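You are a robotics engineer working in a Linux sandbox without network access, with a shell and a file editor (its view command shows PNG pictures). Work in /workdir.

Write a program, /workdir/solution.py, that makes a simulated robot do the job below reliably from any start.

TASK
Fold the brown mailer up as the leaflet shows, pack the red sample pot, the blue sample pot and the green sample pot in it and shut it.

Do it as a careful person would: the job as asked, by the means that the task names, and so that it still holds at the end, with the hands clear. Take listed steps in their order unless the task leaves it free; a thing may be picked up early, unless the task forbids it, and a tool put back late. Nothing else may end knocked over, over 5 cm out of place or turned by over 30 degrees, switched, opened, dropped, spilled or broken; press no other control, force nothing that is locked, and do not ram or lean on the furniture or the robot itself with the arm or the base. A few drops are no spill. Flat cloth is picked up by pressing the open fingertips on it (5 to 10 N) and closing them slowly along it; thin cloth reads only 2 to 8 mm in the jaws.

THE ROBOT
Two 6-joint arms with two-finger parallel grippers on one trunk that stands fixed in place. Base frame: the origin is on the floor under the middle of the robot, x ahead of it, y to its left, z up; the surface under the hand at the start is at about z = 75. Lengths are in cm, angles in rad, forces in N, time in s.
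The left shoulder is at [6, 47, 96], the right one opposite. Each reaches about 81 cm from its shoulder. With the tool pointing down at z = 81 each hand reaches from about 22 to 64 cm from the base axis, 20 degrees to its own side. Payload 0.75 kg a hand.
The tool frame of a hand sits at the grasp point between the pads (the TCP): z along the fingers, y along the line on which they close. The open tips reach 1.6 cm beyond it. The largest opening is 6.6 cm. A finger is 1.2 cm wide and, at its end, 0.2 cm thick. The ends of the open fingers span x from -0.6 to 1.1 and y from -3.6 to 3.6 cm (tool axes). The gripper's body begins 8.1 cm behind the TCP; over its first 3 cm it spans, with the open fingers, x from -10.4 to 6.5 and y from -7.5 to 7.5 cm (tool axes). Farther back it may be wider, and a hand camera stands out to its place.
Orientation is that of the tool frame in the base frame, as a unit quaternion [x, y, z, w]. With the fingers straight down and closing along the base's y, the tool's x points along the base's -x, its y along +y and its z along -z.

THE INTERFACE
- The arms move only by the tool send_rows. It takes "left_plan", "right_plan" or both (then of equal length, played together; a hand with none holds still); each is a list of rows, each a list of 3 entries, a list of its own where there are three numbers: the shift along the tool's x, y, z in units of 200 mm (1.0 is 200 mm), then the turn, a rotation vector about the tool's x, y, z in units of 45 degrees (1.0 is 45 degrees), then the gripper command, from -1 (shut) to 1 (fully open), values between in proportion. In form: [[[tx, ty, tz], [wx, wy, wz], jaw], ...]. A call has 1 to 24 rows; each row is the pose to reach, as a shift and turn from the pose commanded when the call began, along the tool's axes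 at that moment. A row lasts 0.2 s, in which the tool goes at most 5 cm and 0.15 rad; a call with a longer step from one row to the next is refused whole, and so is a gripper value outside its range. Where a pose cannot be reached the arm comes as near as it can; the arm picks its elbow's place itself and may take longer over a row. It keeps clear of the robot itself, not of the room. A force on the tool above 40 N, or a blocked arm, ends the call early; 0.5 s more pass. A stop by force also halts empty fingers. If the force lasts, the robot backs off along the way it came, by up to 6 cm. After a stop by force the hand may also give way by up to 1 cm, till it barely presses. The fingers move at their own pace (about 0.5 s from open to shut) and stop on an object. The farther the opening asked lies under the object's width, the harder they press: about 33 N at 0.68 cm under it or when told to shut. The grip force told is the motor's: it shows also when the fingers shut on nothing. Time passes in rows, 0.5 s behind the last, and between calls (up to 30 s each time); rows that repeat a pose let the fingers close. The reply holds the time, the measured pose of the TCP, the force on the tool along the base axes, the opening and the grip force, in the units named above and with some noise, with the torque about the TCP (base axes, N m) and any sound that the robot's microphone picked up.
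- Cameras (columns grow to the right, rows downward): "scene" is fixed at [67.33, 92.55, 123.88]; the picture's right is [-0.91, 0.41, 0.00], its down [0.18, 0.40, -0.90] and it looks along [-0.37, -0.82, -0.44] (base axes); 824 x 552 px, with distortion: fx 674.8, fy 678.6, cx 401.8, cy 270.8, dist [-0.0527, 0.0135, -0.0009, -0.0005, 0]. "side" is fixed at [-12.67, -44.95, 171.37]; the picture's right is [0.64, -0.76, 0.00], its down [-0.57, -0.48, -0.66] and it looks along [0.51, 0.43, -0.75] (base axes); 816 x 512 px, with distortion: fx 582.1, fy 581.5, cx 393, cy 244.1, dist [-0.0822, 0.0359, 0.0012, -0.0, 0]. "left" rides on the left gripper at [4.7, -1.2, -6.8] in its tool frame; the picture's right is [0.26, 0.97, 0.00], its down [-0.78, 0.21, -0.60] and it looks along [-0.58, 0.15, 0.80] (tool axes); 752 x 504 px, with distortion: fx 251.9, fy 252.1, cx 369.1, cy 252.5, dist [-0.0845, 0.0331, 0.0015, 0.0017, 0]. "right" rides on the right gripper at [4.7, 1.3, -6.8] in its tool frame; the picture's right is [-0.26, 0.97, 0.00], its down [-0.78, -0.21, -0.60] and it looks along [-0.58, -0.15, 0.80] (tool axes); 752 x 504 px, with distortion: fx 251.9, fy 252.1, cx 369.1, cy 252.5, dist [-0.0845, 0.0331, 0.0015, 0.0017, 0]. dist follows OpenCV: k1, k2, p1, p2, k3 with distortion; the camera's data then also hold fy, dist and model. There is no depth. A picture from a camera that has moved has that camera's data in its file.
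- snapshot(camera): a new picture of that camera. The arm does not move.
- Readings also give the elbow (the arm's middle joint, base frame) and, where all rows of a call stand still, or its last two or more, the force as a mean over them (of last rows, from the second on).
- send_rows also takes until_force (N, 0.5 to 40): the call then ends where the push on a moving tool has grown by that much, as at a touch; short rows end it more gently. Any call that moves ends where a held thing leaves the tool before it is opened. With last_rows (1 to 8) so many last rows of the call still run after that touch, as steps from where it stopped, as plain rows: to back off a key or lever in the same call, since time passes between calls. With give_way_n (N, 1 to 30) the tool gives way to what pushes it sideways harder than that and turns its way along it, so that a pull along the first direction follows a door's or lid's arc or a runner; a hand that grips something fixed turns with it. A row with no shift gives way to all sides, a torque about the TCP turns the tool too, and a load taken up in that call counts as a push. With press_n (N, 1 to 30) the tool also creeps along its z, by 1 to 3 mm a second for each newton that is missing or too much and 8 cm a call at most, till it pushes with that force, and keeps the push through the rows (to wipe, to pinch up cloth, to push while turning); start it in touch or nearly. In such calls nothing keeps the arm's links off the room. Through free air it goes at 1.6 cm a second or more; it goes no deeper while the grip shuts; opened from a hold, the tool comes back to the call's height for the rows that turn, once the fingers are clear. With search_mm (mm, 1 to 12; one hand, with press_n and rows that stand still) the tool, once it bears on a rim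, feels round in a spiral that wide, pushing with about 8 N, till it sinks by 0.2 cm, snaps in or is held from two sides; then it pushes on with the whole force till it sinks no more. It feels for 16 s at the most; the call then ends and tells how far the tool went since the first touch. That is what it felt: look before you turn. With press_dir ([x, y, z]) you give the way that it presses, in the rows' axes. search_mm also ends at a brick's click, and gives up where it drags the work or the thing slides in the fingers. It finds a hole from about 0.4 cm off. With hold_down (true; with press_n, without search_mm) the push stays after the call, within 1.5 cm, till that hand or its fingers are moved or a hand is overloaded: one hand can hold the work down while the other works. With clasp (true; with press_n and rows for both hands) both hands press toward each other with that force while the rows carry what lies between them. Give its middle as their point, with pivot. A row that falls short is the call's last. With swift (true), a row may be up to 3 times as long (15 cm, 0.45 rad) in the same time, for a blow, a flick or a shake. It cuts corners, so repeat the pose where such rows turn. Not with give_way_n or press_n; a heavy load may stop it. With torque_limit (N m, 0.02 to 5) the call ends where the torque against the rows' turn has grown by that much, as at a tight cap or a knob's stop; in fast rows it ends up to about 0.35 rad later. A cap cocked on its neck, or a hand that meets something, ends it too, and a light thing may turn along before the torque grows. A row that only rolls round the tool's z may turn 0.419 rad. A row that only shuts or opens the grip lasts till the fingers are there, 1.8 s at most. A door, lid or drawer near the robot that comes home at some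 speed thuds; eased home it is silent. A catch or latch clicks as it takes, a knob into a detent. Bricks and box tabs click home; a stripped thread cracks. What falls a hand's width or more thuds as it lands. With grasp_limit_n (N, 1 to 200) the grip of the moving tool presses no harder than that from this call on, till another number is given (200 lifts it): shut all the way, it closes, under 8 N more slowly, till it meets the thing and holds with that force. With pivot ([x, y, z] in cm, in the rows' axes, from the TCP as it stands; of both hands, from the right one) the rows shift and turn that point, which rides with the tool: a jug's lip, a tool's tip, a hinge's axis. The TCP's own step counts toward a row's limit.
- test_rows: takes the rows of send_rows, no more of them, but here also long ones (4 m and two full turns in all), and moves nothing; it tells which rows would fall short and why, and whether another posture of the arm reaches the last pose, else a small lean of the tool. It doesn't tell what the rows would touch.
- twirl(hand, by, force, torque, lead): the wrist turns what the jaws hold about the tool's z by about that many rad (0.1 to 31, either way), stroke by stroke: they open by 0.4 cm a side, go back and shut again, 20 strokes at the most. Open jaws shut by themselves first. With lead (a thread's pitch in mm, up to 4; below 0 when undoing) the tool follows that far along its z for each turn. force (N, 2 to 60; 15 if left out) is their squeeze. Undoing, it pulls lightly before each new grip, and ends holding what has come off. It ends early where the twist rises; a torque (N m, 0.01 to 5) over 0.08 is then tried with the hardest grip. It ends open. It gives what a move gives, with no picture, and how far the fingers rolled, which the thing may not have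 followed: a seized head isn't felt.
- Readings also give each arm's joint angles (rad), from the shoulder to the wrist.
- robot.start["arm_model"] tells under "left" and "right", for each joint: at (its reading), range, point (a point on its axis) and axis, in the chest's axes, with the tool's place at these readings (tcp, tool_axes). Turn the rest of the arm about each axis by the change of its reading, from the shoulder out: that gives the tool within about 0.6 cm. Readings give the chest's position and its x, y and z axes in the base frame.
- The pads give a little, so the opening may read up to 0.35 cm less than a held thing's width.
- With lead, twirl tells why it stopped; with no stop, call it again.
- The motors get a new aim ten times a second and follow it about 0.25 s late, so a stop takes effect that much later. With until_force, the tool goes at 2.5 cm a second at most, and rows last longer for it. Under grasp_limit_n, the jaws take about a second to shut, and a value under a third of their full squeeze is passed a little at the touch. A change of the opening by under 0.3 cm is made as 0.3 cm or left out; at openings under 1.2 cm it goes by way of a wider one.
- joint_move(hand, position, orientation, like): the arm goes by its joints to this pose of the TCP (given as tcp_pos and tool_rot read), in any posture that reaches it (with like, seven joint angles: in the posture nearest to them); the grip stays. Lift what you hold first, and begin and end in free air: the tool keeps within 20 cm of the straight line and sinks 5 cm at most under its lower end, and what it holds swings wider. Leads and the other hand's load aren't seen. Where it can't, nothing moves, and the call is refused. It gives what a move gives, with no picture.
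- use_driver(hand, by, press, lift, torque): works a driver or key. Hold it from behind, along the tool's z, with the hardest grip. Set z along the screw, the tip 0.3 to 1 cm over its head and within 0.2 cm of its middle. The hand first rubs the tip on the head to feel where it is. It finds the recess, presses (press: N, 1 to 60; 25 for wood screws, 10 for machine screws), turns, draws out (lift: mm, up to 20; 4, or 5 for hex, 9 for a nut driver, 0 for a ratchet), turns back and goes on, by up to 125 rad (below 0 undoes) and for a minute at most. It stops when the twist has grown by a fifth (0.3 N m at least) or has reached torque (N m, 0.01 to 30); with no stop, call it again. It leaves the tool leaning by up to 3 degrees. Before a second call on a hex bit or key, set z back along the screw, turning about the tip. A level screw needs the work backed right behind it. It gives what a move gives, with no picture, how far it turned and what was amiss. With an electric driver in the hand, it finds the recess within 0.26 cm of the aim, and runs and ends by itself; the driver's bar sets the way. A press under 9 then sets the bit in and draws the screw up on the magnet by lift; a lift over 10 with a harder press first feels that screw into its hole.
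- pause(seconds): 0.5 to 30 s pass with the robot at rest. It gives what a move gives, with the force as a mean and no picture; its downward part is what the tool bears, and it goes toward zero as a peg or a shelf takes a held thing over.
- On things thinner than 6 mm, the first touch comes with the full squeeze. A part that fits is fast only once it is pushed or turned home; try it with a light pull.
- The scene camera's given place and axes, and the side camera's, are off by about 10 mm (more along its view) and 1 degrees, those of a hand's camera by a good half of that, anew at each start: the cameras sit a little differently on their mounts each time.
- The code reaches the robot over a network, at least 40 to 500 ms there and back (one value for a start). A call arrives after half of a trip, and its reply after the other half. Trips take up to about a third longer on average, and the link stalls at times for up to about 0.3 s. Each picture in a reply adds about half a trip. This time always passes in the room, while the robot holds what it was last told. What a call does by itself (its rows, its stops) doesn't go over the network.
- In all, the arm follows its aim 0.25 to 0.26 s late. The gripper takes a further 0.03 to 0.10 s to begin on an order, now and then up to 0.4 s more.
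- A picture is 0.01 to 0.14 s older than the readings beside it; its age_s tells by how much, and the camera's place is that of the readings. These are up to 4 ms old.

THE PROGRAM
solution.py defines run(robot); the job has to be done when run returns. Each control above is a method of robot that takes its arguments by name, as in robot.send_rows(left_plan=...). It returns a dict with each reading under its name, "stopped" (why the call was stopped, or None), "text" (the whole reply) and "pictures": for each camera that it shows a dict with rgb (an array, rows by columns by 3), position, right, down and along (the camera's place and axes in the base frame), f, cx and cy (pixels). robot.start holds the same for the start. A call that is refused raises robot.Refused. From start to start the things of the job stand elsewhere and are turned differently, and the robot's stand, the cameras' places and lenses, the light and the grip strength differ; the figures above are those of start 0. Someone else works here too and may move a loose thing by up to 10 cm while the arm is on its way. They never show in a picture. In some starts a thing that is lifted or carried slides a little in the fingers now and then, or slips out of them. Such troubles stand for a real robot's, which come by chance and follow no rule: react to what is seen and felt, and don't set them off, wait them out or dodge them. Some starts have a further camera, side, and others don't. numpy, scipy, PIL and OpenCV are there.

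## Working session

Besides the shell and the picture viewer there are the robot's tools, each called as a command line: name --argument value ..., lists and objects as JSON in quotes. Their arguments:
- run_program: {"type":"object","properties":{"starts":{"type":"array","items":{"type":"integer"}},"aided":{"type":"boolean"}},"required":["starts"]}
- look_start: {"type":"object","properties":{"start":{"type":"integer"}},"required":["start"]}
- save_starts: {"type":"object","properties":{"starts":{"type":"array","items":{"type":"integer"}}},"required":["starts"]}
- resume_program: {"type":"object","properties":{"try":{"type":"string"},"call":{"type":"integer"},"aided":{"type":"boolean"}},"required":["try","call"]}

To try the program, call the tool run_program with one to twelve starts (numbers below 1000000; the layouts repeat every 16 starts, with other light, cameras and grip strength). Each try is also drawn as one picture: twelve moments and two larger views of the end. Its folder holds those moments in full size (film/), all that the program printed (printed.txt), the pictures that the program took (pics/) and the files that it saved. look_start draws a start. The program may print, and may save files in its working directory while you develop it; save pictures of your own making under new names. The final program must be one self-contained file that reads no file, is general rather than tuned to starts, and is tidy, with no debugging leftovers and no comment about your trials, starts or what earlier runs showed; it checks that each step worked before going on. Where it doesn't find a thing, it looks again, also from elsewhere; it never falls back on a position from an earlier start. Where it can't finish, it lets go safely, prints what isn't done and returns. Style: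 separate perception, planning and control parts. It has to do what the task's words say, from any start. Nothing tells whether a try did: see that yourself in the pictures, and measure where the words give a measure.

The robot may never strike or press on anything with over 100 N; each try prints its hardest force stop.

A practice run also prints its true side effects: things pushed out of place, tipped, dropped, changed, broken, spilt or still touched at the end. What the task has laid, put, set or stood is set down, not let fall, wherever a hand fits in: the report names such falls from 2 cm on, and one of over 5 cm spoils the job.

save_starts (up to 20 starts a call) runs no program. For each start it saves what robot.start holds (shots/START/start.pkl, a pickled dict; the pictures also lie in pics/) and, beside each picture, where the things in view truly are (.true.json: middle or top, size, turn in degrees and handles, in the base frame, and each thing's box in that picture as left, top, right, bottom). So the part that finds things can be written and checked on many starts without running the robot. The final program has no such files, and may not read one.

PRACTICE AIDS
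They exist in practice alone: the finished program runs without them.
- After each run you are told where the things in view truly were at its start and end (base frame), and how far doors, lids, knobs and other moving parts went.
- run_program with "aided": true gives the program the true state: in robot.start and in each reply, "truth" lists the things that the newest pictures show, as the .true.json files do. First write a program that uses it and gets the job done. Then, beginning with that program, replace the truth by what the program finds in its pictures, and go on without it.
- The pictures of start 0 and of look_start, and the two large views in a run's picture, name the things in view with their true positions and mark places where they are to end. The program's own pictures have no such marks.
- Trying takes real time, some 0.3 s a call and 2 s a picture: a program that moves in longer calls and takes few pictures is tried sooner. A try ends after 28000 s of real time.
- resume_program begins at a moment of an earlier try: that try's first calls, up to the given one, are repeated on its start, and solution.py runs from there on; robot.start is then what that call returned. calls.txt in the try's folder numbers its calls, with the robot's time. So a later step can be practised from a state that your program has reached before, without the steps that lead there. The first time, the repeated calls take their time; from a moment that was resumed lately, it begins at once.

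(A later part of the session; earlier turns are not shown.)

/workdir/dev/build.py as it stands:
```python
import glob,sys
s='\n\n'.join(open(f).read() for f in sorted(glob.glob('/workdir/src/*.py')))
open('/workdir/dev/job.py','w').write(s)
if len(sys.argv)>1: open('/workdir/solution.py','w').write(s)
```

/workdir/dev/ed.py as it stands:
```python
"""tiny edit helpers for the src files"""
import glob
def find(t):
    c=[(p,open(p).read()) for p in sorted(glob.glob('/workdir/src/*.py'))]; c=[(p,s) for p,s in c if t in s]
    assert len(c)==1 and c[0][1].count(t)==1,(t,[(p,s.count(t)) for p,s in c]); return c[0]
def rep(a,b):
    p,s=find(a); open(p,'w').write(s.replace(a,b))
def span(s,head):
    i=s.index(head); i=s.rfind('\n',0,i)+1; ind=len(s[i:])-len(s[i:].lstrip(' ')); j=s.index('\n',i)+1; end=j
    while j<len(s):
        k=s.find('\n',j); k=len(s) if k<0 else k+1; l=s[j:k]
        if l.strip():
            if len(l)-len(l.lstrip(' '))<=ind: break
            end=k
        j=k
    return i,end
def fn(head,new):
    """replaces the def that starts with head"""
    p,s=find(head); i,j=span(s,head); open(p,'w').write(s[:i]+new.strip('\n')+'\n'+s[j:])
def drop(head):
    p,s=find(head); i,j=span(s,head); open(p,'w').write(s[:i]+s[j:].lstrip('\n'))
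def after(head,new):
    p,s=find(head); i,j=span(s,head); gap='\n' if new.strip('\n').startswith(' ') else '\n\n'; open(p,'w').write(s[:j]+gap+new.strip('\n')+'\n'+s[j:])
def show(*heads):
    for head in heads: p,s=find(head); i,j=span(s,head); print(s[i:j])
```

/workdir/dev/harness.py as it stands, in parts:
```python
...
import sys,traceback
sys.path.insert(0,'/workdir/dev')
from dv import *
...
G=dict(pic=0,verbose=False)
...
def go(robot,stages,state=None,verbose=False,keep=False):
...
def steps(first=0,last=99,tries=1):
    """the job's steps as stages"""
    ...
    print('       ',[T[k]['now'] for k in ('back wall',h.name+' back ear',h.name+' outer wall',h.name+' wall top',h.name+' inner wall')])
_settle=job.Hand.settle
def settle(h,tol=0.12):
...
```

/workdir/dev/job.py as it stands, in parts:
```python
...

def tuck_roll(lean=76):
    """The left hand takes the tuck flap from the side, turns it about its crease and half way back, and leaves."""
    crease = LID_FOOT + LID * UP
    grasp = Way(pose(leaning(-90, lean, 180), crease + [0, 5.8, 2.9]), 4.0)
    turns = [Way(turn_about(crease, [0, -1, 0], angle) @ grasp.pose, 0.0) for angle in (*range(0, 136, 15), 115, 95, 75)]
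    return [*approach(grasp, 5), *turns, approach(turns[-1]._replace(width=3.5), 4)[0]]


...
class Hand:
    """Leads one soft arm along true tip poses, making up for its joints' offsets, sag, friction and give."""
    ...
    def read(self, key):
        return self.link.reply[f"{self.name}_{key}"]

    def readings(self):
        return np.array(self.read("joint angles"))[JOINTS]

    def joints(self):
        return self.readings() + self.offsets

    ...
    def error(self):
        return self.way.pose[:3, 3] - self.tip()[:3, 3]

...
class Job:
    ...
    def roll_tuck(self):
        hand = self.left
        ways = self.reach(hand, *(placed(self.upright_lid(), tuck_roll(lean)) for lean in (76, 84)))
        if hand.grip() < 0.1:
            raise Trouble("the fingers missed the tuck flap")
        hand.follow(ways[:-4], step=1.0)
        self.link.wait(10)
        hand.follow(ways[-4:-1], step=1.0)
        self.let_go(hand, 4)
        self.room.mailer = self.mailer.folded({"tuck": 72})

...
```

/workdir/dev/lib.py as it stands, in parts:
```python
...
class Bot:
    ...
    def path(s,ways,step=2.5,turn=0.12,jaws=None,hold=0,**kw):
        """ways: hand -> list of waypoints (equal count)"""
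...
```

```bash
cd /workdir && cat > tmp/e1.py <<'EOF'
import sys; sys.path.insert(0,'/workdir/dev')
from ed import *
rep('def tuck_roll(lean=76):','def tuck_roll(lean=84):')
rep('for lean in (76, 84)))','for lean in (84, 76, 92)))')
EOF
python3 tmp/e1.py; python3 dev/build.py
python3 - <<'EOF'
p='/workdir/dev/harness.py'; s=open(p).read()
a=s.index('_settle=job.Hand.settle')
s=s[:a]+'''_trim=job.Hand.trim
def trim(h):
    if sys._getframe(1).f_code.co_name=='settle': open('settle.txt','a').write(repr((G['spy'].n,h.name,h.q.tolist(),(h.q-h.joints()).tolist(),h.drift.tolist(),h.motors.tolist(),h.readings().tolist()))+'\\n')
    _trim(h)
job.Hand.trim=trim
_settle=job.Hand.settle
def settle(h,tol=0.12):
    e0=h.error(); n=G['spy'].n; v=G['verbose']; G['verbose']=False; _settle(h,tol); G['verbose']=v; who=sys._getframe(1).f_code.co_name
    open('settle.txt','a').write(repr((-G['spy'].n,h.name,h.q.tolist(),(h.q-h.joints()).tolist(),h.drift.tolist(),h.motors.tolist(),h.readings().tolist()))+'\\n')
    if np.linalg.norm(h.error())>0.4: print(f'  [{n}] settle {who} {e0.round(1)} -> {h.error().round(1)} in {G["spy"].n-n}')
job.Hand.settle=settle
'''
open(p,'w').write(s)
EOF
cat > solution.py <<'EOF'
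import sys; sys.path.insert(0,'/workdir/dev')
from harness import *
def run(robot):
    go(robot,[loud]+steps(13,13),state='/workdir/runs/063_start3/s579.pkl',keep=True)
EOF
```

```text
(no output)
```

resume_program --try "063_start3" --call 579 --aided true

```text
start 3: the program ran to its end; ended at 1267 s after 72 calls; force stops 0; side effects: none; picture: runs/065_start3/film.png
truly, at the start (base frame, cm): brown mailer middle [41.7, 22.1, 75.1], turned -90.0 degrees; red sample pot middle [27.2, -13.0, 77.2], turned -84.0 degrees; brown mailer inside top [42.1, 22.1, 75.3], turned -90.0 degrees; blue sample pot middle [34.6, -12.2, 77.2], turned -84.0 degrees; green sample pot middle [42.1, -11.4, 77.2], turned -84.0 degrees; sample board middle [34.6, -12.2, 75.2], turned -84.0 degrees; brown mailer front wall middle [32.7, 22.1, 75.1], turned to 0.0 degrees (shut 90.0, open 0.0); brown mailer left front ear middle [32.7, 33.7, 75.1], turned to -0.0 degrees (shut 90.0, open 0.0); brown mailer right inner wall middle [41.7, 2.7, 75.1], turned to 0.0 degrees (shut 90.0, open 0.0); brown mailer right front ear middle [32.8, 10.4, 75.1], turned to -0.0 degrees (shut 90.0, open 0.0); brown mailer left outer wall middle [41.6, 34.6, 75.1], turned to -0.0 degrees (shut 90.0, open 0.0); brown mailer right outer wall middle [41.7, 9.6, 75.1], turned to -0.0 degrees (shut 90.0, open 0.0); brown mailer right wall top middle [41.7, 6.1, 75.1], turned to 0.0 degrees (shut 90.0, open 0.0); brown mailer back wall middle [50.7, 22.1, 75.1], turned to -0.0 degrees (shut 90.0, open 0.0); brown mailer left wall top middle [41.6, 38.1, 75.1], turned to 0.0 degrees (shut 90.0, open 0.0); old toothbrush middle [48.0, -31.0, 75.8], turned -86.0 degrees
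truly, at the end (base frame, cm): brown mailer middle [29.8, 15.9, 75.1], turned -104.0 degrees; red sample pot middle [31.4, 12.2, 77.0], turned -50.0 degrees; brown mailer inside top [30.2, 15.8, 75.3], turned -104.0 degrees; blue sample pot middle [32.9, 18.3, 77.0], turned -29.0 degrees; green sample pot middle [28.2, 16.0, 77.0], turned -110.0 degrees; brown mailer tuck flap middle [32.8, 15.1, 93.7], turned to 72.3 degrees (shut 90.0, open 0.0); brown mailer left lid wing middle [35.1, 22.5, 87.2], turned to 102.2 degrees (shut 90.0, open 0.0); brown mailer lid middle [35.5, 14.5, 87.2], turned to -0.2 degrees (shut 90.0, open 0.0); brown mailer front wall middle [24.1, 17.3, 78.3], turned to 90.0 degrees (shut 90.0, open 0.0); brown mailer left wall top middle [32.0, 24.6, 81.5], turned to 82.0 degrees (shut 90.0, open 0.0); brown mailer right wall top middle [27.7, 7.1, 81.5], turned to 80.0 degrees (shut 90.0, open 0.0); brown mailer right lid wing middle [32.9, 4.3, 87.3], turned to 1.1 degrees (shut 90.0, open 0.0); brown mailer left inner wall middle [31.9, 24.3, 78.4], turned to 97.3 degrees (shut 90.0, open 0.0); brown mailer right inner wall middle [27.8, 7.5, 78.5], turned to 99.3 degrees (shut 90.0, open 0.0); brown mailer left outer wall middle [32.0, 24.9, 78.3], turned to 89.6 degrees (shut 90.0, open 0.0); brown mailer right outer wall middle [27.6, 6.8, 78.3], turned to 89.6 degrees (shut 90.0, open 0.0)
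truly, parts that move: brown mailer front wall turns from 90 (shut) to 0 (open) degrees: 0 at the start, 0 to 90 on the way, 90 at the end; brown mailer left front ear turns from 90 (shut) to 0 (open) degrees: -0 at the start, -0 to -0 on the way, -0 at the end; brown mailer right inner wall turns from 90 (shut) to 0 (open) degrees: 0 at the start, 0 to 99.3 on the way, 99.3 at the end; brown mailer right front ear turns from 90 (shut) to 0 (open) degrees: -0 at the start, -0 to 89.5 on the way, 89.5 at the end; brown mailer left outer wall turns from 90 (shut) to 0 (open) degrees: -0 at the start, -0 to 89.6 on the way, 89.6 at the end; brown mailer right outer wall turns from 90 (shut) to 0 (open) degrees: -0 at the start, -0 to 89.6 on the way, 89.6 at the end; brown mailer right wall top turns from 90 (shut) to 0 (open) degrees: 0 at the start, 0 to 80.2 on the way, 80 at the end; brown mailer back wall turns from 90 (shut) to 0 (open) degrees: -0 at the start, -0 to 91.2 on the way, 90.6 at the end
```

```bash
cd /workdir && cat runs/065_start3/log.txt | sed -E 's/ (lbe|lfe|rbe|rfe|lo|lt|li|ro|rt|ri)=[0-9]*//g' | cut -c1-250 | grep -v " change "
```

```text
== loud done: call 580 t=1120 cpu=0
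  place [32.71 15.33 12.79]
  [585] look#1 m=1.00 e=186 [32.8 15.4 12.8] z75.1 tilt [-0.  0.] front=91 back=92 | TRUE [32.6, 15.4, 75.1] 12.0 tilt0 front=90 back=90
  [590] reach r tip [ 5.5 -6.8 12.2] err [0.2 0.1 0.3] felt [-0. -0.  0.] w 4.01
  [590] settle reach [0.2 0.1 0.3] -> [-0.1  0.2  0.6] in 3
  [594] grip F=33 r tip [ 5.7 -7.  11.9] err [0.  0.2 0.5] felt [-0.  0.  0.] w 0.19
  [600] reach l tip [ 5.5  5.7 20.7] err [0.2 0.1 0.1] felt [-0.  1. -0.] w 4.01
  [604] grip F=33 l tip [ 5.5  5.7 20.9] err [ 0.2  0.1 -0.1] felt [0. 0. 0.] w 0.19
  [606] roll_tuck l tip [ 3.2  5.7 15.6] err [0.5 0.1 0.2] felt [1. 0. 0.] w 0.19
  [608] roll_tuck l tip [ 2.6  5.6 18.5] err [0.3 0.2 0.1] felt [ 0.  0. -0.] w 0.19
   hand rot err [-0.1  0.2  0.8] fit tilt [-0.  0.] z 75.0 w 0.19 32.8
   TRUE [33.1, 15.3, 75.2] 11.0 tilt0 front=90 back=90 lid=3 tuck=72 lw=-5
  [610] let_go l tip [ 2.7  5.7 18.5] err [-0. -0.  0.] felt [ 0. -1. -0.] w 0.19
  [612] shift l tip [ 2.4  9.5 18.9] err [-0.1  0.1 -0.3] felt [0. 0. 0.] w 3.48
  [617] reach l tip [ 9.3 11.2 12.8] err [ 0.   0.1 -0.1] felt [ 0.  0. -1.] w 1.39
  [619] pinch_fla l tip [ 4.   5.1 13.1] err [ 0.8  0.8 -0.4] felt [ 0. -1. -1.] w 2.5
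  [620] pinch_fla l tip [ 4.8  6.  12.7] err [ 0.1 -0.   0. ] felt [ 0. -0.  0.] w 0.91
   hand rot err [ 3.7  2.9 -2.1] fit tilt [-0.  0.] z 75.0 w 0.19 32.5
   TRUE [32.7, 14.9, 75.2] 14.0 tilt0 front=90 back=90 lid=3 tuck=72 lw=155
  [623] let_go r tip [ 5.3 -7.2 11.9] err [ 0.1 -0.1 -0. ] felt [-0. -0.  0.] w 0.19
  [625] shift r tip [  5.6 -16.1  14.5] err [-0.1  0.2  0.3] felt [-1. -0.  0.] w 3.48
  [628] reach r tip [  9.2 -11.3  12.7] err [ 0.1 -0.   0. ] felt [ 0.  0. -0.] w 1.39
  [630] pinch_fla r tip [ 2.2 -3.3 13.4] err [ 2.7 -2.7 -0.7] felt [ 0.  1. -0.] w 2.59
  [631] pinch_fla r tip [ 4.9 -6.  12.7] err [-0.   0.1  0.1] felt [ 1.  1. -0.] w 0.96
  [633] pinched F=3.1 l tip [ 3.9  6.7 11.2] err [ 0.9 -0.8  1.6] felt [ 0. -2. -1.] w 0.96
   TRUE [28.8, 16.6, 75.1] -7.0 tilt0 front=90 back=91 lid=2 tuck=72 lw=171
  [635] leave_fla l tip [ 5.1  6.1 12.8] err [-0.2 -0.2 -0.1] felt [-0. -1.  0.] w 2.54
  [636] leave_fla l tip [ 4.4  7.8 12.9] err [-0.1  0.1 -0.1] felt [-0.  1.  1.] w 5.18
  [637] shift l tip [ 4.4 12.5 14.4] err [-0.1  0.1 -0.1] felt [-0.  1.  0.] w 5.18
  [637] pinched F=0.1 r tip [ 4.1 -7.1  8.8] err [0.8 1.1 4. ] felt [ 0.  1. -0.] w 0.96
   TRUE [29.8, 15.9, 75.1] -14.0 tilt0 front=90 back=91 tuck=72 lw=102
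  [639] leave_fla r tip [ 5.  -6.  11.9] err [-0.1  0.   0.9] felt [ 0.  1. -0.] w 2.54
  [640] leave_fla r tip [ 4.4 -7.8 12.1] err [-0.1 -0.1  0.6] felt [-0. -0. -0.] w 5.21
  [641] shift r tip [  4.4 -12.7  13.7] err [-0.1  0.   0.6] felt [ 0.  1. -0.] w 5.21
  [650] look#6 m=1.00 e=258 [ 30.   15.9 -13.1] z75.1 tilt [-0.   0.1] front=91 back=93 lid=-2 tuck=72 lw=101 | TRUE [29.8, 15.9, 75.1] -14.0 tilt0 front=90 back=91 tuck=72 lw=102
FAILED <function steps.<locals>.stage.<locals>.f at 0x7f82e367c360> Trouble("the lid's flaps do not stay folded") ['fold_flaps:2170']
   TRUE [29.8, 15.9, 75.1] -14.0 tilt0 front=90 back=91 tuck=72 lw=102
```

```bash
cd /workdir && python3 - <<'EOF'
import numpy as np
np.set_printoptions(precision=1,suppress=True,linewidth=200)
prev=None
for l in open('runs/065_start3/settle.txt'):
    n,h,q,miss,d,m,r=eval(l); m=np.array(m); r=np.array(r)
    print(n,h[0],'miss',np.array(miss)*1e3,'drift',np.array(d),'m-r',(m-r)*1e3, 'dm',(m-prev[0])*1e3 if prev else '','dr',(r-prev[1])*1e3 if prev else '')
    prev=(m,r) if n>0 else None
EOF
```

```text
590 r miss [-0.8  1.  -9.4  0.5 -0.5 -0.1] drift [ 1.   1.  -0.8  1.   1.   1. ] m-r [  3.5  -2.5 -19.5   9.8   1.    1.2] dm  dr 
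591 r miss [-0.8 -6.   8.6  0.5 -0.5 -5.1] drift [ 1.  -0.8  0.8  1.   1.  -0.8] m-r [ 2.7 -8.5 -9.6 10.3  0.5 -3.9] dm [-0.8  1.  -8.1  0.5 -0.5 -0.1] dr [  0.   7. -18.   0.   0.   5.]
592 r miss [-2.8 -6.   4.6 -2.5 -0.5  6.9] drift [-0.8 -0.8  0.8 -0.8  1.   0.8] m-r [ -0.1 -43.3   5.4   7.8   0.1  -1.5] dm [ -0.8 -34.8  19.    0.5  -0.5  -9.6] dr [  2.   0.   4.   3.   0. -12.]
-593 r miss [ 3.2 -6.  -3.4  2.5 -0.5  1.9] drift [-0.8 -0.8  0.8 -0.8  1.   0.8] m-r [ -1.4 -49.3   1.9   5.9  -0.4   4.3] dm [-7.3 -6.   4.6 -6.9 -0.5 10.9] dr [-6.  0.  8. -5.  0.  5.]
600 l miss [-4.4 -1.4 -6.3 -8.6 -2.5  1.8] drift [-0.8  1.  -0.8 -0.8 -0.8 -1. ] m-r [  0.7  -0.  -12.    0.8  -1.4  -1.9] dm  dr 
601 l miss [ 0.6 -3.4 -3.3  2.4 -2.5  3.8] drift [-0.8 -0.8 -0.8  0.8 -0.8  0.8] m-r [ -3.2  -3.4 -14.1  -1.3  -3.3   1.9] dm [ -8.9  -1.4  -5.  -13.1  -1.9   1.8] dr [ -5.   2.  -3. -11.   0.  -2.]
602 l miss [ 0.6  0.6  1.7 -4.6  4.5 -3.2] drift [-0.8 -0.8 -0.8 -0.8  0.8 -0.8] m-r [ -2.5 -31.6 -12.4  -2.    1.2   3.2] dm [  0.6 -32.2  -3.3   6.4  -2.5   8.3] dr [ 0. -4. -5.  7. -7.  7.]
-603 l miss [ 0.6  2.6  1.7  5.4  2.5 -2.2] drift [-0.8 -0.8 -0.8 -0.8  0.8 -0.8] m-r [ -1.9 -29.  -10.8  -0.6   8.5  -3.1] dm [ 0.6  0.6  1.7 -8.6  9.3 -7.2] dr [  0.  -2.   0. -10.   2.  -1.]
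-617 l miss [-2.  -0.8 -0.5 -5.5  3.2 -0.3] drift [ 1.  1. -1.  1.  1. -1.] m-r [  1.5  -2.7 -11.1   0.5   2.    1.9] dm  dr 
-628 r miss [-0.6 -0.4 -1.6 -1.8  3.  -5.1] drift [ 1.  1. -1.  1.  1.  1.] m-r [  1.5  -3.8 -20.2   7.6   1.7   3.1] dm  dr 
```

```bash
cd /workdir && wc -l src/*.py && cat solution.py && cat dev/ed.py
```

```text
   140 src/a_base.py
   235 src/b_model.py
   356 src/c_see.py
   601 src/d_plan.py
   212 src/e_move.py
   638 src/f_job.py
  2182 total
import sys; sys.path.insert(0,'/workdir/dev')
from harness import *
def run(robot):
    go(robot,[loud]+steps(13,13),state='/workdir/runs/063_start3/s579.pkl',keep=True)
"""tiny edit helpers for the src files"""
import glob
def find(t):
    c=[(p,open(p).read()) for p in sorted(glob.glob('/workdir/src/*.py'))]; c=[(p,s) for p,s in c if t in s]
    assert len(c)==1 and c[0][1].count(t)==1,(t,[(p,s.count(t)) for p,s in c]); return c[0]
def rep(a,b):
    p,s=find(a); open(p,'w').write(s.replace(a,b))
def span(s,head):
    i=s.index(head); i=s.rfind('\n',0,i)+1; ind=len(s[i:])-len(s[i:].lstrip(' ')); j=s.index('\n',i)+1; end=j
    while j<len(s):
        k=s.find('\n',j); k=len(s) if k<0 else k+1; l=s[j:k]
        if l.strip():
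            if len(l)-len(l.lstrip(' '))<=ind: break
            end=k
        j=k
    return i,end
def fn(head,new):
    """replaces the def that starts with head"""
    p,s=find(head); i,j=span(s,head); open(p,'w').write(s[:i]+new.strip('\n')+'\n'+s[j:])
def drop(head):
    p,s=find(head); i,j=span(s,head); open(p,'w').write(s[:i]+s[j:].lstrip('\n'))
def after(head,new):
    p,s=find(head); i,j=span(s,head); gap='\n' if new.strip('\n').startswith(' ') else '\n\n'; open(p,'w').write(s[:j]+gap+new.strip('\n')+'\n'+s[j:])
def show(*heads):
    for head in heads: p,s=find(head); i,j=span(s,head); print(s[i:j])
```

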